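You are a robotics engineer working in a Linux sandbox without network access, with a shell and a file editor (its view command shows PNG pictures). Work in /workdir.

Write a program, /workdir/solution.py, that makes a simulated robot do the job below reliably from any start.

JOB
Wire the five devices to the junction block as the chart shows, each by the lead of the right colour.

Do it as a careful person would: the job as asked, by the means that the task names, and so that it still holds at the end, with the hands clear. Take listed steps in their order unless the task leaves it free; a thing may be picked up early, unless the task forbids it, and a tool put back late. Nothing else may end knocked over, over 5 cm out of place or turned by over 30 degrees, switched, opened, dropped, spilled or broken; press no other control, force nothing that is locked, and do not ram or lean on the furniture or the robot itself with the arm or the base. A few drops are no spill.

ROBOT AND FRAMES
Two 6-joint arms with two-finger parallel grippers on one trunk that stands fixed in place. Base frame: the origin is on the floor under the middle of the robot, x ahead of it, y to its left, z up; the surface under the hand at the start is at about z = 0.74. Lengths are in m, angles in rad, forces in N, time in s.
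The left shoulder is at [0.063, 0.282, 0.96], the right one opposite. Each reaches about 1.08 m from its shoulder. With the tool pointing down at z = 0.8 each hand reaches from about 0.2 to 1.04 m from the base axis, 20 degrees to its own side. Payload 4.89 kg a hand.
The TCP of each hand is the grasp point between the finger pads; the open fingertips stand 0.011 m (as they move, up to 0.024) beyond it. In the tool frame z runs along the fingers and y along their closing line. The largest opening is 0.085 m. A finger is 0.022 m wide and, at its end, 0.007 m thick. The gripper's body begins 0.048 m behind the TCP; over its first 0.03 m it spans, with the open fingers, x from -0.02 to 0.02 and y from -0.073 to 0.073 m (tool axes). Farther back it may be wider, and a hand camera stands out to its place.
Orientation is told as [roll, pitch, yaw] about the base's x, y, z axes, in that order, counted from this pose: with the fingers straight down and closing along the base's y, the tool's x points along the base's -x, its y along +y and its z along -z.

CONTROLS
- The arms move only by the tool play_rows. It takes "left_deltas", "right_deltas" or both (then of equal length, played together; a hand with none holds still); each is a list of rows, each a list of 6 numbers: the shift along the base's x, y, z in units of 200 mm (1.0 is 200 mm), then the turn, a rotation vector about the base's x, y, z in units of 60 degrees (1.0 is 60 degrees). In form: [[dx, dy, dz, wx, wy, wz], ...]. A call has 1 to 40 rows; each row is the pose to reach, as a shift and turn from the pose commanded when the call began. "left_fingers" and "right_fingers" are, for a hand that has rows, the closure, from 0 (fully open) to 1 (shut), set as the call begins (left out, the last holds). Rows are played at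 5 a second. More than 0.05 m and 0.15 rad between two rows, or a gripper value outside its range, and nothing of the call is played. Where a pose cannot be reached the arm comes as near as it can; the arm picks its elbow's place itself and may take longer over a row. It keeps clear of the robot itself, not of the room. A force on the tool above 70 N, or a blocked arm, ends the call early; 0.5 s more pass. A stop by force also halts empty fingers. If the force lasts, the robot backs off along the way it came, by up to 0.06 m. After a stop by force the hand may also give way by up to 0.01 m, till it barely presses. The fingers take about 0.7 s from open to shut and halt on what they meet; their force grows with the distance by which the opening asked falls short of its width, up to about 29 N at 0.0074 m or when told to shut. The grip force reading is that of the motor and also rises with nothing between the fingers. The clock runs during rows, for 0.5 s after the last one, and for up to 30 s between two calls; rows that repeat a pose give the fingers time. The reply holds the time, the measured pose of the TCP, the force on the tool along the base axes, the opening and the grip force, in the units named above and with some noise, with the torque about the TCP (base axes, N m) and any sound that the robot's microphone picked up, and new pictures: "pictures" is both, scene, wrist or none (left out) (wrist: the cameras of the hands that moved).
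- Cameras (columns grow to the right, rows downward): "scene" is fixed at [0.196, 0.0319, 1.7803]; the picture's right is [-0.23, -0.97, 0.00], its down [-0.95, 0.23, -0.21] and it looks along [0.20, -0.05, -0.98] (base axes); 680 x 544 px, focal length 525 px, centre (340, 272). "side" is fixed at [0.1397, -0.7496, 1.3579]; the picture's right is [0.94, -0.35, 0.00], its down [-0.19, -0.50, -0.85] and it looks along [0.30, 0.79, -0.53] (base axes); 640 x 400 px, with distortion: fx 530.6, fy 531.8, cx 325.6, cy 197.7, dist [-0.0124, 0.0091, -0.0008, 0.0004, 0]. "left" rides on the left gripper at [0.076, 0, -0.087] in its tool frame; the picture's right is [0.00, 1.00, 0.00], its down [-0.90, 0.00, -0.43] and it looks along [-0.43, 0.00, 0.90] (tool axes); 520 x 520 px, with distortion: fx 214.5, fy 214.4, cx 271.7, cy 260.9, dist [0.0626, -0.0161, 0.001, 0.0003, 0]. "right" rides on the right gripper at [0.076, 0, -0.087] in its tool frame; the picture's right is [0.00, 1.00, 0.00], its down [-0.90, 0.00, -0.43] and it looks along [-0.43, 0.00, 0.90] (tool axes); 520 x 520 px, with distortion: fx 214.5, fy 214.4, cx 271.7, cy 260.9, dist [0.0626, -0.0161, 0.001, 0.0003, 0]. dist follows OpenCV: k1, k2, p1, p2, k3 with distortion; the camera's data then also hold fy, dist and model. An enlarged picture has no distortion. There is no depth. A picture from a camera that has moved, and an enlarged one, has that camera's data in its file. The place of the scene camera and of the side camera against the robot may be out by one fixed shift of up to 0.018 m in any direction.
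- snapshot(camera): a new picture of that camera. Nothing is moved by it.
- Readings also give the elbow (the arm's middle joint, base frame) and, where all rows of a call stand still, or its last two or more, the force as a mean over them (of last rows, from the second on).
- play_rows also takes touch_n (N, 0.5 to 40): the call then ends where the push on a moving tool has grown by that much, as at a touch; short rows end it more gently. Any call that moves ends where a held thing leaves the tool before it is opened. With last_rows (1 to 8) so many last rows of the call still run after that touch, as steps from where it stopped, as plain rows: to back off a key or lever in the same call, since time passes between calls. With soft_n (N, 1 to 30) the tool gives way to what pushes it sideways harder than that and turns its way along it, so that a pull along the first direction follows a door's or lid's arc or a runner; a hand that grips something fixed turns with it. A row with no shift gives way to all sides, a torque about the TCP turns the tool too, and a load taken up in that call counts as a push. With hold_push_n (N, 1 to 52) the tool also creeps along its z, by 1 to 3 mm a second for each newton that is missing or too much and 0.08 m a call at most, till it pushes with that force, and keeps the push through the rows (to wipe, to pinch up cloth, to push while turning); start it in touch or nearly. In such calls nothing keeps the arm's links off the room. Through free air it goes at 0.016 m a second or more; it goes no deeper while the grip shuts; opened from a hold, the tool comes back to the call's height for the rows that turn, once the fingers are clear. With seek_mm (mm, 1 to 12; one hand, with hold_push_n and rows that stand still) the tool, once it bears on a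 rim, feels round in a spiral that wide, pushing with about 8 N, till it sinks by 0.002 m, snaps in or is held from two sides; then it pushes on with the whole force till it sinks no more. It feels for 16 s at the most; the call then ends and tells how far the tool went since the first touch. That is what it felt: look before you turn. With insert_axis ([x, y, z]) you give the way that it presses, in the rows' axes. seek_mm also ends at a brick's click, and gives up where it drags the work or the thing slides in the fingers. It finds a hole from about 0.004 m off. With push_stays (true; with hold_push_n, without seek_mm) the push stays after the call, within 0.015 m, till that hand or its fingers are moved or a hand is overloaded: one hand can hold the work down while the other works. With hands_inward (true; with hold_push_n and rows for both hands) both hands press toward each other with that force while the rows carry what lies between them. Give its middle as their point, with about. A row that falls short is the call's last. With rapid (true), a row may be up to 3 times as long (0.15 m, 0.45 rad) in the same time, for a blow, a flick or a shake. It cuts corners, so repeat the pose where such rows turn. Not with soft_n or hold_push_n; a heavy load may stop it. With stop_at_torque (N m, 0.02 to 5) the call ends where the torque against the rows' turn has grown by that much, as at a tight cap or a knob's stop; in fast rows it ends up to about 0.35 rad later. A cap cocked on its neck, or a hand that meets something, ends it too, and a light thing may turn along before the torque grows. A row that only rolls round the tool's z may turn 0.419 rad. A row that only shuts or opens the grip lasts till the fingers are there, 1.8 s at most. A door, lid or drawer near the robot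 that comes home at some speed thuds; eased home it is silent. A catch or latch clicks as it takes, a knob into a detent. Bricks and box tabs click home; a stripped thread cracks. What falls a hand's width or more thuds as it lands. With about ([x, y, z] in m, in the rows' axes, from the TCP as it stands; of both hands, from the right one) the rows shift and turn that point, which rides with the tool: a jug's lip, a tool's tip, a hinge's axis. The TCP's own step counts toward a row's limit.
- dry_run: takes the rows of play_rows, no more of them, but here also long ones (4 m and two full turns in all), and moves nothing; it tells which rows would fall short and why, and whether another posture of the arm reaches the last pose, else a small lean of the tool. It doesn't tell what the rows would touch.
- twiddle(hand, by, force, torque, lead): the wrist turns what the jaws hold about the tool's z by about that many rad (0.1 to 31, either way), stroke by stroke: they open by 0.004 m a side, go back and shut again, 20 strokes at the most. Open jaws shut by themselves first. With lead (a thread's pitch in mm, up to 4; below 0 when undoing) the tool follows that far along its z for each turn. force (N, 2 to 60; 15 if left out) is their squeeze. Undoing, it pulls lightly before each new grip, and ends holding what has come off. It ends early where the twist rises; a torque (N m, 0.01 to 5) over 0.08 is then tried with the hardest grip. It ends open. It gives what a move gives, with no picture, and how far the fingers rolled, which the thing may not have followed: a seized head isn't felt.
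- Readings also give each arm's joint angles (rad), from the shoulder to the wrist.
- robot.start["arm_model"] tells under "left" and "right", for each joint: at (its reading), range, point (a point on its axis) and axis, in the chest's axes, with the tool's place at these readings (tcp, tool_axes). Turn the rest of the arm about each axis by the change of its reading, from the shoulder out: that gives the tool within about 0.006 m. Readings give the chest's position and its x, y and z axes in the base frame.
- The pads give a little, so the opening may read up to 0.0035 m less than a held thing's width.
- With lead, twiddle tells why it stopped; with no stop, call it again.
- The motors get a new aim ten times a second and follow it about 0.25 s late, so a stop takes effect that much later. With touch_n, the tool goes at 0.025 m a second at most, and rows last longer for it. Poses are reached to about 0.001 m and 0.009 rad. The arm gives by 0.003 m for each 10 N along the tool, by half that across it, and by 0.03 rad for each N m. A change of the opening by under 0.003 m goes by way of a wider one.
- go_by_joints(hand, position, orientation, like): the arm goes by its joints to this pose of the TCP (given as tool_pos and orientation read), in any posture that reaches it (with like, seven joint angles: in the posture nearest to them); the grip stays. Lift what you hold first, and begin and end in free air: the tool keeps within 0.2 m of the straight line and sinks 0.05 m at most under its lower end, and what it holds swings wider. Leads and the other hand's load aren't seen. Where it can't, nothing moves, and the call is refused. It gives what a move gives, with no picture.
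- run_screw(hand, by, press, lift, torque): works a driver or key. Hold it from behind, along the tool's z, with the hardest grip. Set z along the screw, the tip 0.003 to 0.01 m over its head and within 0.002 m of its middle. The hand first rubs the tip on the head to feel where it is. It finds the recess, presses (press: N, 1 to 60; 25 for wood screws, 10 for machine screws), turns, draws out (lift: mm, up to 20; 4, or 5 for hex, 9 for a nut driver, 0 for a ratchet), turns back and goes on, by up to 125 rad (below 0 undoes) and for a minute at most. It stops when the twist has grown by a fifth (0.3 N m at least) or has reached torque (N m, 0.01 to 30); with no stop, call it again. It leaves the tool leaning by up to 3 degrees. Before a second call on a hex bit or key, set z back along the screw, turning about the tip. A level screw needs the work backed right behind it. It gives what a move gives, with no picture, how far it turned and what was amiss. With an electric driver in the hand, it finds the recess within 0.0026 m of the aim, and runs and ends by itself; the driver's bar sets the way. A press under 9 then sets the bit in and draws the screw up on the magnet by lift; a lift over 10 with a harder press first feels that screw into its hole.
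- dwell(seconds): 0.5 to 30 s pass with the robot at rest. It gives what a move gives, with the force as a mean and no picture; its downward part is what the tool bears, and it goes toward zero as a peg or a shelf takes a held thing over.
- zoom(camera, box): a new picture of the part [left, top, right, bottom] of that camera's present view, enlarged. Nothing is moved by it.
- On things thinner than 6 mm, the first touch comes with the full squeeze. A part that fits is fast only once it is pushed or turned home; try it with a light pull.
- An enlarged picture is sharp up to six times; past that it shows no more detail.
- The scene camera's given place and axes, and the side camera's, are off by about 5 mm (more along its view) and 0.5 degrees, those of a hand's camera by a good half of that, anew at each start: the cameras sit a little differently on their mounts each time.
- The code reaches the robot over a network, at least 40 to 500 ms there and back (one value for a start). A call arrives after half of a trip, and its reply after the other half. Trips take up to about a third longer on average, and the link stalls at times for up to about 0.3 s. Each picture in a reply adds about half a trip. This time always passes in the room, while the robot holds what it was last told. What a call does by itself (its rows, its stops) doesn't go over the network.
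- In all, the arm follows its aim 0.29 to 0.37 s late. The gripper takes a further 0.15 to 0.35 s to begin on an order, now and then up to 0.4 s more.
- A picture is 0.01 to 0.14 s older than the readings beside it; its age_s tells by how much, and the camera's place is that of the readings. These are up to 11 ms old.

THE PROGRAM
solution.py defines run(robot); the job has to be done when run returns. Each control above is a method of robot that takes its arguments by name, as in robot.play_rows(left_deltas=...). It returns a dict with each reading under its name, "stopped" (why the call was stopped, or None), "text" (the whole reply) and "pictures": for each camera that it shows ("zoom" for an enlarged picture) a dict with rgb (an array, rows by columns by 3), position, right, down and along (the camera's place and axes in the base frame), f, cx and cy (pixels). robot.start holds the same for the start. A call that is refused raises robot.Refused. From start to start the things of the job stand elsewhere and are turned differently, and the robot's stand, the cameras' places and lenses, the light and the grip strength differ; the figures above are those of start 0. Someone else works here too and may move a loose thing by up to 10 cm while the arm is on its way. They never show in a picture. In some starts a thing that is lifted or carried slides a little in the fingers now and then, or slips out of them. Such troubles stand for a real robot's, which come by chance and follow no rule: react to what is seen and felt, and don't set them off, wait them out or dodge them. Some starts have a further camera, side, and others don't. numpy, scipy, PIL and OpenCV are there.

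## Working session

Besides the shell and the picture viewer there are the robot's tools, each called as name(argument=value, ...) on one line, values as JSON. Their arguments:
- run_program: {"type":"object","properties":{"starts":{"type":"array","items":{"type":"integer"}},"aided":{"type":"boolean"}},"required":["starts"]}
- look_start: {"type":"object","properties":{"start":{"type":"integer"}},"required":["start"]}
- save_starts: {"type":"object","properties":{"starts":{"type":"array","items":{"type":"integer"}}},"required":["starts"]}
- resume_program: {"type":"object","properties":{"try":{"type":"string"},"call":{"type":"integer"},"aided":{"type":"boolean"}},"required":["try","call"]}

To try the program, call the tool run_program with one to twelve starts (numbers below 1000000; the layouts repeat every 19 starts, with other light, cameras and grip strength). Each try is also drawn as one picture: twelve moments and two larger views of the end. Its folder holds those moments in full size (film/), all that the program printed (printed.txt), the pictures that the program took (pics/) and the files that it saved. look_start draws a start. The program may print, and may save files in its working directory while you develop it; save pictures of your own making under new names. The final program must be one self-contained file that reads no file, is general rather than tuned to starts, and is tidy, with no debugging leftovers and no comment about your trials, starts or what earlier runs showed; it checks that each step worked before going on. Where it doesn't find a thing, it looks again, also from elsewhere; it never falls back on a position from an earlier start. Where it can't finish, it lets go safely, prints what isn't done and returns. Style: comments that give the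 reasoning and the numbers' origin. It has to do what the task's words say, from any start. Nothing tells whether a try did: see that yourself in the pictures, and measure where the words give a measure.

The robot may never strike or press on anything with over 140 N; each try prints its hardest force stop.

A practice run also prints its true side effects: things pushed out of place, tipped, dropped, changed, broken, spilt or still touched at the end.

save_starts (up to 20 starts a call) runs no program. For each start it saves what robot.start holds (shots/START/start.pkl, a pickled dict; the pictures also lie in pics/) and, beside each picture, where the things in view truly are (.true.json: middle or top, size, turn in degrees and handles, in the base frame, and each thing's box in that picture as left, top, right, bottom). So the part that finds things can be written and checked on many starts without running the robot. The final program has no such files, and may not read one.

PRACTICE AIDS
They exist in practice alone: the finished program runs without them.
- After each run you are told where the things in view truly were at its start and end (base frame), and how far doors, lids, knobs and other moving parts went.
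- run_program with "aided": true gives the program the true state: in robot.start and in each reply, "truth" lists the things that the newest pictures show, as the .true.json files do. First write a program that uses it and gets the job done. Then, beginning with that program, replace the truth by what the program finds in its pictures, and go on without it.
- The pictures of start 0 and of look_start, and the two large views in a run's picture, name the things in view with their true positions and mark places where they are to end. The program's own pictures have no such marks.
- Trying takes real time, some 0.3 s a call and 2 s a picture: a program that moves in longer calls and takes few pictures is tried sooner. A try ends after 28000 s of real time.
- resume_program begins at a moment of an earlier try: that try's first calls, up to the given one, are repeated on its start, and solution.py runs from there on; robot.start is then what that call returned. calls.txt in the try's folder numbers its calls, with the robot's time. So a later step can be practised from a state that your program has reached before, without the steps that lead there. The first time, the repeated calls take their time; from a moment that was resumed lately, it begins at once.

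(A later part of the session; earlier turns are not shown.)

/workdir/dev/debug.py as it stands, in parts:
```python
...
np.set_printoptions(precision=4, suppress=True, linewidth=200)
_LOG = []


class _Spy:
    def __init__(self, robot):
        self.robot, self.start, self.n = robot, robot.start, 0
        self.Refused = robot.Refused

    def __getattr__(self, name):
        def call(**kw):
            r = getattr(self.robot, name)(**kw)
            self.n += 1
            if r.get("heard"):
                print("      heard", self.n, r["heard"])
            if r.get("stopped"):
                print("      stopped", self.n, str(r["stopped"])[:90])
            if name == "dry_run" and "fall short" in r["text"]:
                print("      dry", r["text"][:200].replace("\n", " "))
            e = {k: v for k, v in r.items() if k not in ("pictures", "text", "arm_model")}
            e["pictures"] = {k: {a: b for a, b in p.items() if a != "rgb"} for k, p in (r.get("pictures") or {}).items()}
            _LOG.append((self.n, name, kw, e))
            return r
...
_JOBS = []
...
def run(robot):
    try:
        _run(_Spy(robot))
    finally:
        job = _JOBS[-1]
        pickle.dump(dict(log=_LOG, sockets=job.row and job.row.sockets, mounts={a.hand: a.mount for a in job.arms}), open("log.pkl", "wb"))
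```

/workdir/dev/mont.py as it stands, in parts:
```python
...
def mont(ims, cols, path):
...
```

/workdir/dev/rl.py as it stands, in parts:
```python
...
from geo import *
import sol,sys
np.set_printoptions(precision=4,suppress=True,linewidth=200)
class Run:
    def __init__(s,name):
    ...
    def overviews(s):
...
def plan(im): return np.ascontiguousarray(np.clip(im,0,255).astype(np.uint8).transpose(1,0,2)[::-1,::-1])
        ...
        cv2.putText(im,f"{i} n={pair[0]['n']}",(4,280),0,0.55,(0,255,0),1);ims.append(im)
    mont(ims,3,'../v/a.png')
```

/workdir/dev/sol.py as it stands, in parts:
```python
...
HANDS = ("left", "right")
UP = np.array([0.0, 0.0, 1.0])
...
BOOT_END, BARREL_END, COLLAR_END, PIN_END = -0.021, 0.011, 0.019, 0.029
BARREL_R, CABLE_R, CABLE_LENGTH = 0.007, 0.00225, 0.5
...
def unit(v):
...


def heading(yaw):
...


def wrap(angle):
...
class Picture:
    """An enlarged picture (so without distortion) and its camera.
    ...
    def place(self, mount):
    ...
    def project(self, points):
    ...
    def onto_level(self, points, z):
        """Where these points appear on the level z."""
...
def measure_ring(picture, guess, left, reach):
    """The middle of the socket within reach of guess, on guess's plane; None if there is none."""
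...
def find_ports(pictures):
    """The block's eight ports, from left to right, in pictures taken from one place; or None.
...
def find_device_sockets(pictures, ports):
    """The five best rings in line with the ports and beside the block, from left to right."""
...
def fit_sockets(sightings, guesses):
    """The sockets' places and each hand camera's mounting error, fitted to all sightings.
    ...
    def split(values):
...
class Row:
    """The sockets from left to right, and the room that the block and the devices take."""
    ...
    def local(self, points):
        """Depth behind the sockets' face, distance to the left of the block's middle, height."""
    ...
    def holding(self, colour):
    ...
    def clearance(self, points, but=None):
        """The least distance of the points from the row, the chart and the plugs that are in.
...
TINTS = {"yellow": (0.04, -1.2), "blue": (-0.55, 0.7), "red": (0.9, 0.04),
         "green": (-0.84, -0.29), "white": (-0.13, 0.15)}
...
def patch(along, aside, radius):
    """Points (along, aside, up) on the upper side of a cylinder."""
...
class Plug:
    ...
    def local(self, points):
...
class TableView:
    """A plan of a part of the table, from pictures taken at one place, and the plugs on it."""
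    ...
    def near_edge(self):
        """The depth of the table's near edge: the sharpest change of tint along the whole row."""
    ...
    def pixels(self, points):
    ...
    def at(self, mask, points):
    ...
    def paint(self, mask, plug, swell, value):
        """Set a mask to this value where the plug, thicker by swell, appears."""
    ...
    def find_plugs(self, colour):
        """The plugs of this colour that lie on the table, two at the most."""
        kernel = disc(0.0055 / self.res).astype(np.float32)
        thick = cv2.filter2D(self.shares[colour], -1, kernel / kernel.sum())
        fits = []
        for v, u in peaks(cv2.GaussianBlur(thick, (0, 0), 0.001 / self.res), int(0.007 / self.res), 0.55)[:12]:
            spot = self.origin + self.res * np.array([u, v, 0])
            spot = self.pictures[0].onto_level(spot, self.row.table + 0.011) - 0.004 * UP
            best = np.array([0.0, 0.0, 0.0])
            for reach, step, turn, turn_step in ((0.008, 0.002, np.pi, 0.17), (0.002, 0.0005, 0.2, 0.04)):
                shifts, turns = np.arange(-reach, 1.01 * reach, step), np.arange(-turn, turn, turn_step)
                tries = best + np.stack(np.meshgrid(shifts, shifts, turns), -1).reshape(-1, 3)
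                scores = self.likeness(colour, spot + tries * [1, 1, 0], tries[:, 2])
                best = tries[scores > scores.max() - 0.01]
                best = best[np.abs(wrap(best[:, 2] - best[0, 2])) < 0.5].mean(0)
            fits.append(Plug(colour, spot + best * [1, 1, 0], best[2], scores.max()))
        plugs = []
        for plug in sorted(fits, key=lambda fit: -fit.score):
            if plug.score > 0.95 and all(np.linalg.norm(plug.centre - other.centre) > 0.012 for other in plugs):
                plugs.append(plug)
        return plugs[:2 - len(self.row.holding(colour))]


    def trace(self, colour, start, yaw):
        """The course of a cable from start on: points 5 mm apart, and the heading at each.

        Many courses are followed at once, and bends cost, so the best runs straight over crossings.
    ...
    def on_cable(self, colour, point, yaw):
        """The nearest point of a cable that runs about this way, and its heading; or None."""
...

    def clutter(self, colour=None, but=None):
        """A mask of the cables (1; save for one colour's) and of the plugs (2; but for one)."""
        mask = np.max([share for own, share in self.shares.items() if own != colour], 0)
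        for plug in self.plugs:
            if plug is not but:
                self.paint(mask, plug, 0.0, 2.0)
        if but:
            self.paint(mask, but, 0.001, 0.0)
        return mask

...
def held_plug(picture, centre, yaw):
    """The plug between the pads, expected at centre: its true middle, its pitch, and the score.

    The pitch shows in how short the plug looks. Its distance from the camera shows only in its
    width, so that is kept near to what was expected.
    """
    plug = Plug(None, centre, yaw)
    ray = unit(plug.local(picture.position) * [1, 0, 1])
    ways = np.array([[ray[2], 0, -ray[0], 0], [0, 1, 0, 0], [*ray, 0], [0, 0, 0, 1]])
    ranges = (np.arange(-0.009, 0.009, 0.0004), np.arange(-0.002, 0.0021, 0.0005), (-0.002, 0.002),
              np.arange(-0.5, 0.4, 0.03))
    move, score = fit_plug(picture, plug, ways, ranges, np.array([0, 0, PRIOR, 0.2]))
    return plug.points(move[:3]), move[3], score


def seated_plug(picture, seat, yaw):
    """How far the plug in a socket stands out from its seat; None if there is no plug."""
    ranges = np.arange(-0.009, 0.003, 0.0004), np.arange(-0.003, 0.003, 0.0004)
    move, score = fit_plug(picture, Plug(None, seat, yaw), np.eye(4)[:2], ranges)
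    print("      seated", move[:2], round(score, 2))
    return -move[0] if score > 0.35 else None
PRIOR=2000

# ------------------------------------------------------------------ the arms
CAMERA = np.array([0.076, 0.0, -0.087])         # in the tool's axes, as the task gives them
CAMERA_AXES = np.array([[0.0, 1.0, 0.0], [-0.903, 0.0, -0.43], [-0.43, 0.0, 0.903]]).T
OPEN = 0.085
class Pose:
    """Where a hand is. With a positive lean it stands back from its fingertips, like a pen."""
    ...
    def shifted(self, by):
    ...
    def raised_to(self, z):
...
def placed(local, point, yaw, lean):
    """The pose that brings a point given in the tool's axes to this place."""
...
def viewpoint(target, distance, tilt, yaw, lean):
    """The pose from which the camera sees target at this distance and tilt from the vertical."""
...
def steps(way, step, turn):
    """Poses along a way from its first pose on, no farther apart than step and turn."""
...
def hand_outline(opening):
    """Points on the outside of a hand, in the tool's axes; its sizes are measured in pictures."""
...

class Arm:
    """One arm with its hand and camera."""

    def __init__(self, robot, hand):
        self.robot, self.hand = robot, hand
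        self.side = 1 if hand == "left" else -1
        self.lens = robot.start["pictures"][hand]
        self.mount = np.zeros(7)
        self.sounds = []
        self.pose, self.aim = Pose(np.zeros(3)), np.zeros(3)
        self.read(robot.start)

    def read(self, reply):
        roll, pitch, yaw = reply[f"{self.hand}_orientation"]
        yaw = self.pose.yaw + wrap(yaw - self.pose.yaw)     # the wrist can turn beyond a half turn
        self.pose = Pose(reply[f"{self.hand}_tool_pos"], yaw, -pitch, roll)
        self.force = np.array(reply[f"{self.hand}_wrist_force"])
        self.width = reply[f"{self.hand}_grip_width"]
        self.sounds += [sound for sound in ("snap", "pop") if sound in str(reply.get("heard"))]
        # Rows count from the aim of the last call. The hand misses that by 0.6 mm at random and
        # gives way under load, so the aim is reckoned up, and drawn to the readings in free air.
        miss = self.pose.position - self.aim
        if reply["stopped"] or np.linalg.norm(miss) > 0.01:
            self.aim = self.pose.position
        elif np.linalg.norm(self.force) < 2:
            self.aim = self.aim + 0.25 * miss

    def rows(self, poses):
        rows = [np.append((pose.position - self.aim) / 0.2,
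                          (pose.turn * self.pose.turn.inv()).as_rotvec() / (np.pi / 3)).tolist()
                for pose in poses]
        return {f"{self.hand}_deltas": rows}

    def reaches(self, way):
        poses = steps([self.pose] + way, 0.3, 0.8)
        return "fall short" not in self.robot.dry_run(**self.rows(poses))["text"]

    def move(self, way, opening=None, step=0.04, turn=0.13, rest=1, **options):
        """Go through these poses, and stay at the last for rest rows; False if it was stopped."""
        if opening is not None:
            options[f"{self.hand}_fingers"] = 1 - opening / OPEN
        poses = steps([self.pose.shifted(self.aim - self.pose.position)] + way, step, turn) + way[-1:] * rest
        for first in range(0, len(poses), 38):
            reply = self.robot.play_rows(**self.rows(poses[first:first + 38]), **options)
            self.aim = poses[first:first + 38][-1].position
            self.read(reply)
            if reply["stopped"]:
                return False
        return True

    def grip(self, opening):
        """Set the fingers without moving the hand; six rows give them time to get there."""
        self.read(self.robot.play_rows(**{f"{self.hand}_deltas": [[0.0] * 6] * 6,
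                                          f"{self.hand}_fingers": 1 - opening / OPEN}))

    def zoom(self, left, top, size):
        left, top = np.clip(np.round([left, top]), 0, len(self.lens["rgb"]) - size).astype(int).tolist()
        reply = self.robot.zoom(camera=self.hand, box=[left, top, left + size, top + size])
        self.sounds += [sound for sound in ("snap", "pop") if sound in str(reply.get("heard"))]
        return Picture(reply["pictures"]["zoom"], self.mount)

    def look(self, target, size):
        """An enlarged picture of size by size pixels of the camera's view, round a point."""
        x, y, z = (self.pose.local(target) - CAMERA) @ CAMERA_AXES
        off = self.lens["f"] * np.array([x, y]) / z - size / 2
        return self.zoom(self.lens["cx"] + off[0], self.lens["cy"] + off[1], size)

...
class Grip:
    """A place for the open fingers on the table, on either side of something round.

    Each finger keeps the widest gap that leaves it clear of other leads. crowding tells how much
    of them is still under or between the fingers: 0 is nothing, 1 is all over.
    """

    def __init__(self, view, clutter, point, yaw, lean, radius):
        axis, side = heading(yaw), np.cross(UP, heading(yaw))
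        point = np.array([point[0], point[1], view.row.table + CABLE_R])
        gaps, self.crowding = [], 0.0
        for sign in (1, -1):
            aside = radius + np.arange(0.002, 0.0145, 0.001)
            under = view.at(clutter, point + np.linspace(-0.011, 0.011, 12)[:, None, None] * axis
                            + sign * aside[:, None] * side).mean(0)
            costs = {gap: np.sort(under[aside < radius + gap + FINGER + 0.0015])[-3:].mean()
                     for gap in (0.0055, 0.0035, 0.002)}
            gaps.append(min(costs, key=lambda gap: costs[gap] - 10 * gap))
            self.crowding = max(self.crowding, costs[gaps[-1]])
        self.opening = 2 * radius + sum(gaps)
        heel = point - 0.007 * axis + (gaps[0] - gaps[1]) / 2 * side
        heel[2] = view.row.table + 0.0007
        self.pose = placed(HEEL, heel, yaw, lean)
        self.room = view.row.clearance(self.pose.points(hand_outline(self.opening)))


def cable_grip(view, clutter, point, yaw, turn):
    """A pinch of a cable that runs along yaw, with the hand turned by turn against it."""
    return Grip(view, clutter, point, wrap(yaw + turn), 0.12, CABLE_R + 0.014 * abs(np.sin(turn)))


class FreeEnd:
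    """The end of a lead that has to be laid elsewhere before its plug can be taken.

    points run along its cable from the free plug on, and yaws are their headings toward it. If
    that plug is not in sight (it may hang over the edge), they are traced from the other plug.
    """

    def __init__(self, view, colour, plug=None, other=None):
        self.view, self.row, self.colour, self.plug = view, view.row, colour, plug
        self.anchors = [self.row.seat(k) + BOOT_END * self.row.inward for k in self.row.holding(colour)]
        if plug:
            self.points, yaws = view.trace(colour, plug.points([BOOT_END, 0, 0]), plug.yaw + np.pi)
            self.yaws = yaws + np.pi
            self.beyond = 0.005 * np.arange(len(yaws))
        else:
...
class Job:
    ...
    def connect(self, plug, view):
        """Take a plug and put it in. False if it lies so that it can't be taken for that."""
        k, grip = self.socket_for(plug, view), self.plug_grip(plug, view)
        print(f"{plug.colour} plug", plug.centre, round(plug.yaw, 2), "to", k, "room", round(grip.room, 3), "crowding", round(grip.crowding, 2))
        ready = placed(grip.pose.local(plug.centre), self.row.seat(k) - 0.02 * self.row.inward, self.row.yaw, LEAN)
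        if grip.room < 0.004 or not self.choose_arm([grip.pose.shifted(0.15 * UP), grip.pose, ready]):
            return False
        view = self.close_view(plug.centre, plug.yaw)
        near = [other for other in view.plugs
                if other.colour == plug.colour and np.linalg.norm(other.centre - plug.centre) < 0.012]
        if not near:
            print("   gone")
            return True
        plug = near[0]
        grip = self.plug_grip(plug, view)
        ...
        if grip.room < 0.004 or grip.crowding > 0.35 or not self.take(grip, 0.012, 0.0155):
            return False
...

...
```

```bash
cd /workdir/dev; cp -r src src_v1; python - <<'E'
p='src/35_close.py';s=open(p).read()
s=s.replace("np.array([0, 0, PRIOR, 0.2])","np.array([0, 0, 3000, 0.2])").replace("PRIOR=2000\n","")
s=s.replace('    print("      seated", move[:2], round(score, 2))\n','    note("      seated", move[:2], round(score, 2))\n')
open(p,'w').write(s)

p='src/30_table.py';s=open(p).read()
s=s.replace("        return plugs[:2 - len(self.row.holding(colour))]\n\n\n","        return plugs[:2 - len(self.row.holding(colour))]\n\n    def plugs_of(self, colour):\n        return [plug for plug in self.plugs if plug.colour == colour]\n\n")
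i=s.index("    def clutter(")
s=s[:i]+'''    def others(self, colour):
        return np.max([share for own, share in self.shares.items() if own != colour], 0)

    def clutter(self, colour, plug=None, course=()):
        """A mask of the cables (1) and plugs (2), without this plug and this stretch of its cable."""
        own = self.shares[colour].copy()
        for other in self.plugs_of(colour):
            self.paint(own, other, 0.0 if other is not plug else 0.001, 2.0 * (other is not plug))
        if len(course):
            cv2.polylines(own, [np.round(self.pixels(course)).astype(np.int32)], False, 0.0, int(0.008 / self.res))
        mask = np.maximum(own, self.others(colour))
        for other in self.plugs:
            if other.colour != colour:
                self.paint(mask, other, 0.0, 2.0)
        return mask

    def covered(self, colour, points):
        """For points on top of a lead, whether another one lies across it there."""
        return (self.at(self.others(colour), points) > 0.6) & (self.at(self.shares[colour], points) < 0.4)

    def spots(self, clutter):
        """Places to lay a plug, well away from the row and the edge, and a cost for each."""
        depth, along = np.meshgrid(np.arange(self.row.edge + 0.09, -0.1, 0.015), np.arange(-0.4, 0.41, 0.015))
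        spots = self.row.point(depth.reshape(-1, 1), along.reshape(-1, 1), CABLE_R)
        crowd = cv2.GaussianBlur(np.where(self.seen, clutter, 0.1), (0, 0), 0.016 / self.res)
        return spots, 2.5 * self.at(crowd, spots) + 0.5 * np.abs(depth.ravel() + 0.17)
'''
open(p,'w').write(s)

p='src/40_arm.py';s=open(p).read()
i=s.index("class Arm:")
s=s[:i]+'''class Arm:
    """One arm with its hand and camera."""

    def __init__(self, robot, hand, sounds):
        self.robot, self.hand, self.sounds = robot, hand, sounds
        self.side = 1 if hand == "left" else -1
        self.lens = robot.start["pictures"][hand]
        self.mount = np.zeros(7)
        self.pose, self.aim = Pose(np.zeros(3)), np.zeros(3)
        self.read(robot.start)

    def call(self, control, **arguments):
        reply = getattr(self.robot, control)(**arguments)
        self.sounds.update(sound for sound in ("snap", "pop") if sound in str(reply.get("heard")))
        return reply

    def read(self, reply):
        roll, pitch, yaw = reply[f"{self.hand}_orientation"]
        yaw = self.pose.yaw + wrap(yaw - self.pose.yaw)     # the wrist can turn beyond a half turn
        self.pose = Pose(reply[f"{self.hand}_tool_pos"], yaw, -pitch, roll)
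        self.force = np.array(reply[f"{self.hand}_wrist_force"])
        self.width = reply[f"{self.hand}_grip_width"]
        # Rows count from the aim of the last call. The hand misses that by 0.6 mm at random and
        # gives way under load, so the aim is reckoned up, and drawn to the readings in free air.
        miss = self.pose.position - self.aim
        if reply["stopped"] or np.linalg.norm(miss) > 0.01:
            self.aim = self.pose.position
        elif np.linalg.norm(self.force) < 2:
            self.aim = self.aim + 0.25 * miss

    def rows(self, poses):
        rows = [np.append((pose.position - self.aim) / 0.2,
                          (pose.turn * self.pose.turn.inv()).as_rotvec() / (np.pi / 3)).tolist()
                for pose in poses]
        return {f"{self.hand}_deltas": rows}

    def reaches(self, way):
        poses = steps([self.pose] + way, 0.3, 0.8)
        return "fall short" not in self.call("dry_run", **self.rows(poses))["text"]

    def move(self, way, opening=None, step=0.04, rest=1, **options):
        """Go through these poses, and stay at the last for rest rows; False if it was stopped."""
        if opening is not None:
            options[f"{self.hand}_fingers"] = 1 - opening / OPEN
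        poses = steps([self.pose.shifted(self.aim - self.pose.position)] + way, step, 0.13) + way[-1:] * rest
        for first in range(0, len(poses), 38):
            reply = self.call("play_rows", **self.rows(poses[first:first + 38]), **options)
            self.aim = poses[first:first + 38][-1].position
            self.read(reply)
            if reply["stopped"]:
                return False
        return True

    def stay(self, rows, **options):
        self.read(self.call("play_rows", **{f"{self.hand}_deltas": [[0.0] * 6] * rows}, **options))

    def grip(self, opening):
        """Set the fingers without moving the hand; six rows give them time to get there."""
        self.stay(6, **{f"{self.hand}_fingers": 1 - opening / OPEN})

    def relax(self):
        """Stop pushing. The arm gives by 0.3 mm for each newton, so its aim lies that far ahead."""
        if np.linalg.norm(self.force) > 3:
            self.aim = self.pose.position - 0.0003 * self.force
            self.move([self.pose])

    def zoom(self, left, top, size):
        left, top = np.clip(np.round([left, top]), 0, len(self.lens["rgb"]) - size).astype(int).tolist()
        reply = self.call("zoom", camera=self.hand, box=[left, top, left + size, top + size])
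        return Picture(reply["pictures"]["zoom"], self.mount)

    def look(self, target, size):
        """An enlarged picture of size by size pixels of the camera's view, round a point."""
        x, y, z = (self.pose.local(target) - CAMERA) @ CAMERA_AXES
        off = self.lens["f"] * np.array([x, y]) / z - size / 2
        return self.zoom(self.lens["cx"] + off[0], self.lens["cy"] + off[1], size)
'''
open(p,'w').write(s)
E
cat > src/45_grips.py <<'E'


# ------------------------------------------------------------------ where to take hold

HEEL = np.array([0.011, 0.0, 0.024])    # the fingertips' edge that is lowest when the hand leans back
FINGER = 0.007                          # a fingertip's thickness
# With less lean the gripper's body meets the tall devices; with more, the pads hold too little.
LEAN = 0.42
# The middle of a held plug's barrel in the tool's axes: 7 mm ahead of the heel, 6.3 mm above it.
HELD = HEEL + np.array([0.007, 0.0, 0.0063]) @ Pose(np.zeros(3), 0, LEAN).axes


class Grip:
    """A place for the open fingers on the table, on either side of something round.

    Each finger keeps the widest gap that leaves it clear of other leads. crowding tells how much
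    of them is still under or between the fingers: 0 is nothing, 1 is all over.
    """

    def __init__(self, view, clutter, point, yaw, lean, radius):
        axis, side = heading(yaw), np.cross(UP, heading(yaw))
        point = np.array([point[0], point[1], view.row.table + CABLE_R])
        gaps, self.crowding = [], 0.0
        for sign in (1, -1):
            aside = radius + np.arange(0.002, 0.0145, 0.001)
            under = view.at(clutter, point + np.linspace(-0.011, 0.011, 12)[:, None, None] * axis
                            + sign * aside[:, None] * side).mean(0)
            costs = {gap: np.sort(under[aside < radius + gap + FINGER + 0.0015])[-3:].mean()
                     for gap in (0.0055, 0.0035, 0.002)}
            gaps.append(min(costs, key=lambda gap: costs[gap] - 10 * gap))
            self.crowding = max(self.crowding, costs[gaps[-1]])
        self.opening = 2 * radius + sum(gaps)
        heel = point - 0.007 * axis + (gaps[0] - gaps[1]) / 2 * side
        heel[2] = view.row.table + 0.0007
        self.pose = placed(HEEL, heel, yaw, lean)
        self.room = view.row.clearance(self.pose.points(hand_outline(self.opening)))


def plug_grip(view, plug, most_crowding):
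    """The grip on a plug's barrel; None if the row or another lead is in the way."""
    grip = Grip(view, view.clutter(plug.colour, plug), plug.centre, plug.yaw, LEAN, BARREL_R)
    covered = view.covered(plug.colour, plug.points(patch(np.arange(-0.018, 0.01, 0.001), (0,), BARREL_R)))
    note(f"   {plug.colour} plug", plug.centre, round(plug.yaw, 2), "score", round(plug.score, 2), "room", round(grip.room, 3), "crowding", round(grip.crowding, 2), "covered", covered.sum())
    return grip if grip.room > 0.004 and grip.crowding < most_crowding and covered.sum() < 3 else None


def cable_grip(view, clutter, point, yaw, turn):
    """A pinch of a cable that runs along yaw, with the hand turned by turn against it."""
    return Grip(view, clutter, point, wrap(yaw + turn), 0.12, CABLE_R + 0.014 * abs(np.sin(turn)))


class FreeEnd:
    """The end of a lead that has to be laid elsewhere before its plug can be taken.

    points run along its cable from the free plug on, yaws are their headings toward it, and beyond
    is the cable's length up to it. If that plug is not in sight (it may hang over the edge), the
    cable is traced from the other plug.
    """

    def __init__(self, view, colour, plug=None):
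        self.view, self.row, self.colour, self.plug = view, view.row, colour, plug
        self.anchors = [self.row.seat(k) + BOOT_END * self.row.inward for k in self.row.holding(colour)]
        if plug:
            self.points, yaws = view.trace(colour, plug.points([BOOT_END, 0, 0]), plug.yaw + np.pi)
            self.yaws = yaws + np.pi
            self.beyond = 0.005 * np.arange(len(yaws))
        else:
            start = view.pictures[0].onto_level(self.anchors[0], self.row.table)
            points, yaws = view.trace(colour, start, self.row.yaw + np.pi)
            self.points, self.yaws = points[::-1], yaws[::-1]
            self.beyond = np.maximum(CABLE_LENGTH - 0.005 * np.arange(len(yaws))[::-1], 0)
        self.clutter = view.clutter(colour, plug, self.points[:30])
        self.spots, self.spot_costs = view.spots(self.clutter)

    def retreat(self, i):
        """How far the lead must be drawn back to get the end beyond point i from under others."""
        if not self.plug:
            return 0.0
        along = np.arange(BOOT_END, BARREL_END, 0.001)
        points = np.vstack([self.plug.points(patch(along, (0,), BARREL_R)), self.points[:i]])
        from_tip = PIN_END - np.append(along, BOOT_END - self.beyond[:i])
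        covered = from_tip[self.view.covered(self.colour, points)]
        return covered.max() + 0.005 if len(covered) and covered.max() < 0.08 else 0.0

    def landings(self, i):
        """Ways to lay the plug down when point i is held: (cost, swing, the point's top, its end).

        The cable is stiff and the table slippery, so what is beyond the pinch keeps its shape.
        """
        row, pinch = self.row, self.points[i]
        plug = self.plug or Plug(self.colour, pinch + (self.beyond[i] - BOOT_END) * heading(self.yaws[i]),
                                 self.yaws[i])
        length = np.linalg.norm((plug.centre - pinch)[:2])
        costs = self.spot_costs + 0.6 * np.abs(np.linalg.norm(self.spots - plug.centre, axis=1) - 0.06)
        # The lead's other plug follows lengthwise like a trailer, so only a sideways step parts them.
        for other in self.view.plugs_of(self.colour):
            if other is not plug:
                apart = other.local(self.spots)[:, 1] * np.sign(other.local(plug.centre)[1])
                costs = costs + 8 * np.clip(0.045 - apart, 0, 0.05)
        options = []
        for swing in np.arange(-2.0, 2.1, 0.25):
            rotation = Rotation.from_euler("z", swing)
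            toward = rotation.apply(plug.centre - pinch) * [1, 1, 0]
            ends = self.spots - toward
            # Lifted by about its length the end hangs free; it is laid out as the hand comes down.
            tops = ends + max(1 - 0.07 / length, 0) * toward + 0.8 * length * UP
            cost = costs + 0.06 * abs(swing) + 0.3 * max(abs(wrap(plug.yaw + swing - row.yaw)) - 1.5, 0)
            for anchor in self.anchors:                 # 6 cm of slack are left toward the socket
                span = np.maximum(np.linalg.norm(ends - anchor, axis=1), np.linalg.norm(tops - anchor, axis=1))
                cost = cost + 20 * np.maximum(span - (CABLE_LENGTH - self.beyond[i] - 0.06), 0)
            rest = [pinch] if self.anchors else self.points     # a loose lead stays on the table
            depths = row.local(ends)[:, :1] + rotation.apply(np.subtract(rest, pinch)) @ row.inward
            cost = cost + 2 * (np.maximum(row.edge + 0.04 - depths.min(1), 0) + np.maximum(depths.max(1) + 0.06, 0))
            options += [(cost[n], swing, tops[n], ends[n]) for n in np.argsort(cost)[:3]]
        return sorted(options, key=lambda option: option[0])

    def shifts(self):
        """All the ways to pinch the cable and lay the end on a clear spot."""
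        for i in range(5, min(len(self.points) - 3, 60), 3):
            if (self.row.local(self.points[i])[0] < self.row.edge + 0.02
                    or self.anchors and self.beyond[i] > CABLE_LENGTH - 0.12):
                continue
            landings = self.landings(i)
            for turn in (0, 0.6, -0.6, np.pi, np.pi + 0.6, np.pi - 0.6):
                shift = Shift(self, i, turn, landings)
                if shift.way:
                    yield shift


class Shift:
    """A pinch of a free end's cable, and the way on which the hand then lays it down."""

    def __init__(self, end, i, turn, landings):
        self.colour, self.point, self.yaw, self.turn = end.colour, end.points[i], end.yaws[i], turn
        self.grip = grip = cable_grip(end.view, end.clutter, self.point, self.yaw, turn)
        self.way, pose = None, grip.pose
        if grip.room < 0.006:
            return
        back = end.retreat(i)
        # The nearer the pinch is to the plug, the surer the outcome; but it must hold no other lead.
        self.cost = 1.5 * end.beyond[i] + grip.crowding + 0.1 * abs(np.sin(turn)) + 0.02 * abs(pose.yaw) + back
        for cost, swing, top, landing in landings:
            # The pads have turned a cable that they met askew; that turn is taken back.
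            yaw = pose.yaw + swing - wrap(2 * turn) / 2
            drawn = pose.shifted(0.004 * UP - back * heading(self.yaw))
            way = [drawn, drawn.shifted(0.016 * UP)]
            way += [placed(pose.local(self.point), point, yaw, pose.lean) for point in (top, landing + 0.006 * UP)]
            if all(end.row.clearance(step.points(hand_outline(0.01))) > 0.005
                   for step in steps([pose] + way, 0.05, 0.3)):
                self.way, self.cost = way, self.cost + cost
                self.info = (i, round(turn, 1), round(back, 3), round(grip.crowding, 2), round(cost, 2), swing)  # note(
                return
E
cat > src/50_job.py <<'E'


# ------------------------------------------------------------------ the job

class Job:
    def __init__(self, robot):
        self.sounds = set()
        self.arms = [Arm(robot, hand, self.sounds) for hand in HANDS]
        self.arm = self.arms[1]
        self.row = None
        self.wiring = {}                        # colour: the numbers of its two sockets
        self.seats = {}                         # socket's number: the arm that saw its plug home, and where
        self.failures = dict.fromkeys(TINTS, 0)     # rounds since a plug of that colour went in
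        self.lead = None                        # the colour that is being wired
        self.chance = np.random.default_rng(0)

    # ---- moving about

    def park(self):
        rest = Pose((0.3, 0.62 * self.arm.side, 1.1))
        if np.linalg.norm(self.arm.pose.position - rest.position) > 0.02:
            self.go(rest, OPEN, rest=0)

    def use(self, arm):
        """Only one arm at a time is over the table."""
        if arm is not self.arm:
            self.park()
        self.arm = arm

    def go(self, target, opening=None, rest=2):
        """Move to a pose by the lowest way on which the hand keeps clear of the row."""
        arm, way = self.arm, [target]
        if self.row:
            outline = hand_outline(max(arm.width, opening or 0))
            if opening and self.row.clearance(arm.pose.points(outline)) < 0.005:
                arm.move([arm.pose.raised_to(self.row.table + 0.2)], rest=0)    # no room to open here
            rooms = [self.row.clearance(pose.points(outline)) for pose in (arm.pose, target)]
            for height in (0.0, 0.12, 0.16, 0.21, 0.33):
                z = self.row.table + height
                way = [arm.pose.raised_to(z), target.raised_to(z), target]
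                if all(self.row.clearance(pose.points(outline)) > min(*rooms, 0.025) - 0.001
                       for pose in steps([arm.pose] + way, 0.02, 0.15)):
                    break
        return arm.move(way, opening, rest=rest)

    def choose_arm(self, way):
        """Use an arm that reaches all these poses; False if neither does.

        A wrist turns 2 rad toward its own side at the most; else the nearer arm is the better.
        """
        yaw = way[0].yaw
        side = -yaw if abs(yaw) > 1.75 else np.mean([pose.position[1] for pose in way]) + 0.1 * self.arm.side
        for arm in sorted(self.arms, key=lambda arm: -side * arm.side):
            self.use(arm)
            if arm.reaches(way):
                return True
        return False

    # ---- looking

    def survey(self):
        """Find the sockets, and with their help the errors of the two hand cameras."""
        self.use(self.arms[0])
        self.go(Pose((0.42, 0, 1.0), 0, 0.75), OPEN)
        ports = find_ports([self.arm.zoom(left, 50, 280) for left in (0, 240)])
        centre, left = ports.mean(0), unit((ports[0] - ports[-1]) * [1, 1, 0])
        yaw = np.arctan2(-left[0], left[1])
        pictures = []
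        for arm in self.arms:
            self.use(arm)
            for along, turn, lean in ((0.04, 0.55, 0.45), (0.0, -0.55, 0.85), (0.29, 0.5, 0.85), (0.29, -0.5, 0.45)):
                target = centre + arm.side * along * left
                self.go(viewpoint(target, 0.26, 0.3 + lean, yaw + arm.side * turn, lean))
                pictures.append((arm.hand, arm.look(target, 270)))

        def refine(sockets):
            rings = [(hand, picture, k, measure_ring(picture, socket, left, 0.012))
                     for hand, picture in pictures for k, socket in enumerate(sockets)]
            return fit_sockets([(hand, picture, k, picture.project(ring))
                                for hand, picture, k, ring in rings if ring is not None], sockets)

        ports = refine(ports)[1]
        devices = find_device_sockets([picture for _, picture in pictures], ports)
        first = int(((devices - centre) @ left > 0).sum())
        mounts, sockets, miss = refine(np.insert(devices, first, ports, 0))
        for arm in self.arms:
            arm.mount = mounts[arm.hand]
        self.row = Row(sockets, first)
        note("row", *sockets[[0, 4, -1]], round(miss, 5))

    def read_chart(self):
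        self.go(placed(CAMERA, self.row.point(-0.16, 0, 0.34), self.row.yaw, 0.9), OPEN)
        for box in ((50, 20, 420), (30, 90, 240), (250, 90, 240)):
            self.arm.zoom(*box)
        for device, colour, port in zip(self.row.devices, ("yellow", "blue", "red", "green", "white"), (2, 5, 7, 3, 6)):
            self.wiring[colour] = sorted((device, self.row.ports[port - 1]))

    def overview(self, along=0.0):
        if along:
            self.use(self.arms[along < 0])
        self.go(Pose(self.row.point(-0.17, along, 0.34), self.row.yaw, 0.1), OPEN)
        middle = self.row.point(-0.2, along, 0)
        return TableView([self.arm.zoom(left, 15, 280) for left in (0, 240)], self.row,
                         middle - [0.24, 0.55, 0], middle + [0.24, 0.55, 0], 0.001)

    def close_view(self, point, yaw):
        """A look from straight above, where the height of a thing does not shift its place."""
        self.go(viewpoint(point, 0.29, 0.0, yaw, 0.0), OPEN)
        return TableView([self.arm.look(point, 130)], self.row, point - 0.09, point + 0.09, 0.0005)

    def inspect(self, k):
        """How far the plug in socket k stands out; None if the socket is empty."""
        seat = self.row.seat(k)
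        self.go(viewpoint(seat, 0.26, 0.6, self.row.yaw, 0.25))
        return seated_plug(self.arm.look(seat, 87), seat, self.row.yaw)

    # ---- handling

    def take(self, pose, opening, least, most, squeeze=0.0):
        """Lower the fingers to this pose and shut them; True if they hold something that wide."""
        arm = self.arm
        self.go(pose.shifted(0.05 * UP), opening, rest=1)
        arm.move([pose.shifted(0.022 * UP)], rest=1)
        arm.move([pose], step=0.002, rest=2, touch_n=4)
        high = arm.pose.position[2] - pose.position[2]
        if high < 0.005:                    # a cable under a fingertip keeps it 3 mm up
            arm.grip(squeeze)
        note("   take high", round(high, 4), "width", arm.width)
        if high < 0.005 and least < arm.width < most:
            return True
        self.let_go(opening)
        return False

    def let_go(self, opening=0.022):
        self.arm.relax()
        self.arm.grip(opening)
        self.arm.move([self.arm.pose.shifted(-0.06 * self.arm.pose.axes[:, 2])], step=0.02, rest=0)

    def socket_for(self, plug, view):
        """The left plug of a pair goes to the left socket, so that the cable gets no twist."""
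        free = [k for k in self.wiring[plug.colour] if k not in self.row.filled]
        others = [other for other in view.plugs_of(plug.colour) if other is not plug]
        return free[-1] if others and plug.local(others[0].centre)[1] > 0 else free[0]

    def connect(self, plug, view):
        """Take a plug and put it in. False if it lies so that it can't be taken."""
        k, grip = self.socket_for(plug, view), plug_grip(view, plug, 0.5)
        ready = placed(HELD, self.row.seat(k) - 0.02 * self.row.inward, self.row.yaw, LEAN)
        if not grip or not self.choose_arm([grip.pose.shifted(0.15 * UP), grip.pose, ready]):
            return False
        close = self.close_view(plug.centre, plug.yaw)
        near = [other for other in close.plugs_of(plug.colour)
                if np.linalg.norm(other.centre - plug.centre) < 0.012 and other.axis @ plug.axis > 0.8]
        if not near:                        # someone has moved it, or it is not to be made out there
            note("   gone")
            return self.failures[plug.colour] % 2 == 1
        grip = plug_grip(close, near[0], 0.35)
        if not grip:
            return False
        if not self.take(grip.pose, grip.opening, 0.012, 0.0155):
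            return self.failures[plug.colour] % 2 == 1
        held = self.arm.pose.local(near[0].centre) * [1, 0, 1]
        self.arm.move([self.arm.pose.shifted(0.06 * UP)], step=0.02, rest=0)
        if self.insert(k, held):
            self.let_go()
            self.row.filled[k] = plug.colour
            self.seats[k] = self.arm, self.inspect(k)
            self.failures[plug.colour] = 0
        elif self.arm.width > 0.002:
            self.lay_down(view, plug)
        return True

    def insert(self, k, held):
        """Carry the held plug to socket k and push it in till it clicks."""
        arm, row, lean = self.arm, self.row, LEAN
        self.go(placed(held, row.seat(k) - 0.06 * row.inward + 0.03 * UP, row.yaw, lean))
        if arm.width < 0.012:
            note("   lost", arm.width)
            return False
        expected = arm.pose.points(held)
        centre, pitch, score = held_plug(arm.look(expected, 90), expected, arm.pose.yaw)
        note("   to", k, "held", 1000 * (centre - expected), round(pitch, 3), round(score, 2))
        if score < 0.45 or not -0.45 < pitch < 0.1:
            return False
        # The picture is good to 1 mm and 0.02 rad, like the grasp: only a clear difference counts.
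        if abs(pitch) < 0.05 and np.linalg.norm(centre - expected) < 0.003:
            centre, pitch = expected, 0.0
        pin = centre + COLLAR_END * (np.cos(pitch) * heading(arm.pose.yaw) + np.sin(pitch) * UP)
        home = placed(arm.pose.local(pin) * [1, 0, 1], row.sockets[k], row.yaw, lean - min(pitch, 0))
        if row.clearance(home.points(hand_outline(arm.width))) < 0.001:
            note("   no room")
            return False
        ready = home.shifted(-0.018 * row.inward)
        arm.move([ready], step=0.02, rest=2)
        self.sounds.discard("snap")
        self.push(home, 15)
        if "snap" not in self.sounds and (home.position - arm.pose.position) @ row.inward < 0.006:
            self.push(home, 20)
        if "snap" not in self.sounds:       # the pin is on the rim: feel for the hole
            arm.stay(5, hold_push_n=17, seek_mm=4, insert_axis=row.inward.tolist())
            note("   sought", arm.width, arm.force, arm.pose.position - home.position, self.sounds)
            arm.relax()
        if "snap" not in self.sounds:
            arm.move([arm.pose.shifted(-0.025 * row.inward)], step=0.003)
            return False
        return True

    def push(self, home, force):
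        """The latch takes at 12 N at the most, and at about 25 N the plug slides in the pads."""
        self.arm.move([home.shifted(0.01 * self.row.inward)], step=0.001, rest=2, touch_n=force)
        note("   pushed", self.arm.width, self.arm.force, self.arm.pose.position - home.position, self.sounds)

    def lay_down(self, view, plug):
        """Put a plug that is badly held on a clear spot nearby, to be taken anew."""
        spots, costs = view.spots(view.clutter(plug.colour, plug))
        spot = spots[np.argmin(costs + 2 * np.linalg.norm(spots - self.arm.pose.position, axis=1))]
        pose = placed(HELD, spot + 0.008 * UP, self.row.yaw, LEAN)
        note("   lay down", spot)
        self.arm.move([self.arm.pose.shifted(0.03 * UP - 0.02 * self.row.inward)], step=0.02, rest=0)
        self.go(pose.shifted(0.04 * UP), rest=0)
        self.arm.move([pose], step=0.005, touch_n=4)
        self.let_go()

    def shift(self, ends):
        """Pinch the cable of one of these free ends, and lay that end on a clear spot."""
        # What has not helped is not done over and over: chance plays a growing part in the choice.
        noise = 0.06 * (self.failures[self.lead] - 1)
        shifts = sorted((shift for end in ends for shift in end.shifts()),
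                        key=lambda shift: shift.cost + noise * self.chance.random())
        for _ in range(15):
            if not shifts:
                break
            best = shifts[0]
            if self.choose_arm([best.grip.pose.shifted(0.15 * UP), best.grip.pose] + best.way):
                return self.carry_out(best)
            shifts = [shift for shift in shifts
                      if shift.turn != best.turn or np.linalg.norm(shift.point - best.point) > 0.04]
        note("   no pinch")

    def carry_out(self, shift):
        arm = self.arm
        note("   shift", shift.info, round(shift.cost, 2), shift.grip.pose.values[:4], "->", shift.way[-1].values[:4], "top", round(shift.way[2].position[2], 3))
        view = self.close_view(shift.point, shift.grip.pose.yaw)
        found = view.on_cable(shift.colour, shift.point, shift.yaw)
        if not found:
            note("   no cable there")
            return
        course = found[0] + np.outer([-0.02, 0.02], heading(found[1]))
        grip = cable_grip(view, view.clutter(shift.colour, None, course), found[0], shift.yaw, shift.turn)
        note("   close", round(grip.room, 3), round(grip.crowding, 2))
        if grip.room > 0.002 and self.take(grip.pose, grip.opening, 0.002, 0.007, 0.001):
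            # A latch lets go at 9 N, so a lead that has caught on another is brought back.
            if not arm.move(shift.way, step=0.005, touch_n=4) and arm.width > 0.002:
                arm.move([arm.pose.shifted(0.3 * (shift.way[1].position - arm.pose.position)), shift.way[0]], step=0.02)
            self.let_go(0.018)

    # ---- the work, step by step

    def check_row(self):
        """Look at every plug that was put in, and press home those that have been drawn out a bit."""
        row = self.row
        self.sounds.discard("pop")
        for k in sorted(row.filled, key=lambda k: (self.seats[k][0] is not self.arm, k)):
            arm, seat = self.seats[k]
            self.use(arm)
            for _ in range(3):
                out = self.inspect(k)
                note("   check", k, out, seat)
                if out is None or out - (seat or 0) < 0.0007:
                    break
                home = placed(HELD, row.seat(k), row.yaw, LEAN)
                if self.take(home.shifted(-out * row.inward), 0.022, 0.012, 0.0155):
                    self.push(home, 17)
                    self.let_go()
            if out is None:
                del row.filled[k]

    def unwired(self):
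        return [colour for colour in self.wiring if len(self.row.holding(colour)) < 2]

    def urgency(self, colour, view):
        """Leads are wired from the row outward, since each one comes to lie on those farther out.

        One that is begun is finished first, unless another may slide off the table or it won't go.
        """
        depths = [self.row.local(plug.centre)[0] for plug in view.plugs_of(colour)] or [self.row.edge + 0.03]
        begun = bool(self.row.holding(colour))
        at_edge = not begun and min(depths) < self.row.edge + 0.025
        return max(depths) + (begun or colour == self.lead) + 2 * at_edge - 3 * (self.failures[colour] // 7)

    def work_on(self, colour, view):
        """One step with this lead: put a plug in, or else lay it so that it can be taken."""
        row = self.row
        if not view.plugs_of(colour):
            end = FreeEnd(view, colour) if row.holding(colour) else None
            if not end or row.local(end.points[0])[0] > row.edge + 0.02:        # not over the edge
                sides = (self.overview(along) for along in (0.3 * self.arm.side, -0.3 * self.arm.side))
                view = next((side for side in sides if side.plugs_of(colour)), view)
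            if not view.plugs_of(colour):
                return self.shift([end] if end else [])
        plugs = sorted(view.plugs_of(colour), key=lambda plug: -row.local(plug.centre)[0])
        if not any(self.connect(plug, view) for plug in plugs):
            self.shift([FreeEnd(view, colour, plug) for plug in plugs])

    def wire(self):
        self.row.edge = self.overview().near_edge()
        note("edge", self.row.edge)
        for _ in range(40):
            if "pop" in self.sounds or not self.unwired():
                self.check_row()
            if not self.unwired():
                return
            view = self.overview()
            self.lead = max(self.unwired(), key=lambda colour: self.urgency(colour, view))
            self.failures[self.lead] += 1
            note("ROUND", _, self.lead, self.failures[self.lead], "clock", self.arm.robot.clock)
            self.work_on(self.lead, view)


def run(robot):
    job = Job(robot)
    job.survey()
    job.read_chart()
    job.wire()
    job.overview()
    job.park()
    print(job.row.filled)
E
python - <<'E'
p='/workdir/dev/debug.py';s=open(p).read()
s=s.replace('''_LOG = []
''','''_LOG = []
_NOTES = []


def note(*a):
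    _NOTES.append(" ".join(str(x) for x in a))
''').replace('print("      ','note("      ').replace('''            self.n += 1
''','''            self.n += 1
            self.clock = r.get("clock", self.clock)
''').replace("self.Refused = robot.Refused","self.Refused, self.clock = robot.Refused, 0").replace('''    _NOTES.append(" ".join(str(x) for x in a))''','''    _NOTES.append(f"{len(_LOG):4d} " + " ".join(str(x) for x in a))''').replace('''        job = _JOBS[-1]
''','''        job = _JOBS[-1]
        open("notes.txt", "w").write("\\n".join(_NOTES) + "\\n")
''')
open(p,'w').write(s)
p='/workdir/dev/rl.py';s=open(p).read()
s=s.replace("import sol,sys\n","import sol,sys\nsol.note=print\n")
open(p,'w').write(s)
E
./build.sh debug; cat > t_plan.py <<'E'
from rl import *
import time
R=Run(sys.argv[1]);ov=R.overviews();R.row.edge=-0.345
ims=[]
for a in sys.argv[2:]:
    i,colour,*f=a.split(':');R.row.filled=eval('{'+f[0].replace('=',':')+'}') if f else {}
    t=time.time();v=R.view(ov[int(i)]);t1=time.time()-t
    plugs=v.plugs_of(colour)
    for p in plugs: sol.plug_grip(v,p,0.5)
    t=time.time();ends=[sol.FreeEnd(v,colour,p) for p in plugs] or [sol.FreeEnd(v,colour)]
    S=sorted((s for e in ends for s in e.shifts()),key=lambda s:s.cost);print(a,len(S),round(t1,1),round(time.time()-t,1),[(s.info,round(s.cost,2)) for s in S[:2]])
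    im=np.clip(v.rgb*1.3,0,255).astype(np.uint8).copy()
    P=lambda x:tuple(np.round(((x-v.origin)[:2])/v.res).astype(int).tolist())
    for s,c in zip(S[:1],((255,0,255),)):
        loc=s.grip.pose.local(s.point);pts=[s.point]+[w.points(loc) for w in s.way]
        for p,q in zip(pts,pts[1:]): cv2.line(im,P(p),P(q),c,1)
        cv2.circle(im,P(s.point),4,c,1);y=s.yaw+s.info[-1]
        cv2.arrowedLine(im,P(pts[-1]),P(pts[-1]+(0.05+0.005*s.info[0])*sol.heading(y)),(0,255,255),2)
    ims.append(plan(im)[:,150:-150].copy())
mont(ims,2,'../v/a.png')
E
python - <<'E'
import sol,numpy as np
from sol import *
s=np.array([[0.6,y,0.78] for y in [.3695,.2795,.1895]+list(.1155-.033*np.arange(8))+[-.2005,-.3005]])
row=Row(s,3);row.filled={7:'b',9:'r'}
print(HELD)
for k in (2,3,8,12):
    print(k,[round(row.clearance(placed(HELD,row.seat(k),0,l).points(hand_outline(0.014))),4) for l in (.32,.37,.42,.6,.85)])
E
python t_plan.py 013_start1 1:yellow 2:yellow 7:blue 10:red 13:yellow 5:blue
```

```text
[0.00203949 0.         0.02110186]
2 [np.float64(0.0), np.float64(0.0042), np.float64(0.0059), np.float64(0.0066), np.float64(0.0082)]
3 [np.float64(0.0057), np.float64(0.0058), np.float64(0.0059), np.float64(0.0066), np.float64(0.0082)]
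8 [np.float64(0.005), np.float64(0.005), np.float64(0.005), np.float64(0.005), np.float64(0.005)]
12 [np.float64(0.0), np.float64(0.0042), np.float64(0.0059), np.float64(0.0066), np.float64(0.0082)]
   yellow plug [0.4883 0.1062 0.7477] -1.58 score 1.46 room 0.003 crowding 0.0 covered 0
   yellow plug [0.5326 0.1064 0.7477] -1.55 score 1.43 room 0.0 crowding 0.0 covered 0
1:yellow 35 2.2 2.7 [((5, 0.6, 0.0, 0.0, np.float64(0.04), np.float64(0.25)), np.float64(0.15)), ((5, 2.5, 0.0, 0.0, np.float64(0.04), np.float64(0.25)), np.float64(0.16))]
   yellow plug [0.51   0.0541 0.7477] -1.27 score 1.41 room 0.002 crowding 0.01 covered 0
   yellow plug [0.4806 0.0823 0.7477] -0.63 score 1.31 room 0.045 crowding 0.15 covered 0
2:yellow 225 2.6 4.9 [((5, 0, 0.0, 0.0, np.float64(0.02), np.float64(0.0)), np.float64(0.07)), ((8, 0, 0.0, 0.0, np.float64(0.02), np.float64(0.0)), np.float64(0.09))]
   blue plug [ 0.3601 -0.1034  0.7477] 1.84 score 1.54 room 0.045 crowding 2.0 covered 0
   blue plug [ 0.3406 -0.1004  0.7477] 1.81 score 1.53 room 0.045 crowding 2.0 covered 0
7:blue 228 2.4 3.9 [((11, 3.1, 0.0, 0.0, np.float64(0.06), np.float64(-0.5)), np.float64(0.17)), ((11, 0, 0.0, 0.0, np.float64(0.06), np.float64(-0.5)), np.float64(0.18))]
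   red plug [0.2663 0.0457 0.7477] -1.74 score 1.57 room 0.045 crowding 2.0 covered 0
   red plug [0.2473 0.0456 0.7477] -1.66 score 1.56 room 0.045 crowding 2.0 covered 0
10:red 228 1.6 4.0 [((5, 3.1, 0.0, 0.0, np.float64(0.05), np.float64(0.25)), np.float64(0.12)), ((5, 0, 0.0, 0.0, np.float64(0.05), np.float64(0.25)), np.float64(0.12))]
   yellow plug [0.5086 0.053  0.7477] -1.26 score 1.35 room 0.003 crowding 0.0 covered 0
   yellow plug [0.48   0.0813 0.7477] -0.67 score 1.3 room 0.045 crowding 0.15 covered 0
13:yellow 225 1.8 4.1 [((5, 0, 0.0, 0.0, np.float64(0.04), np.float64(0.0)), np.float64(0.09)), ((8, 0, 0.0, 0.0, np.float64(0.04), np.float64(0.0)), np.float64(0.12))]
   blue plug [ 0.3576 -0.1026  0.7477] 1.92 score 1.44 room 0.045 crowding 2.0 covered 0
   blue plug [ 0.3403 -0.0965  0.7477] 1.85 score 1.35 room 0.045 crowding 2.0 covered 0
5:blue 228 2.5 5.2 [((11, 3.1, 0.0, 0.0, np.float64(0.04), np.float64(-0.5)), np.float64(0.14)), ((8, 3.1, 0.0, np.float32(0.03), np.float64(0.04), np.float64(-0.5)), np.float64(0.15))]
```

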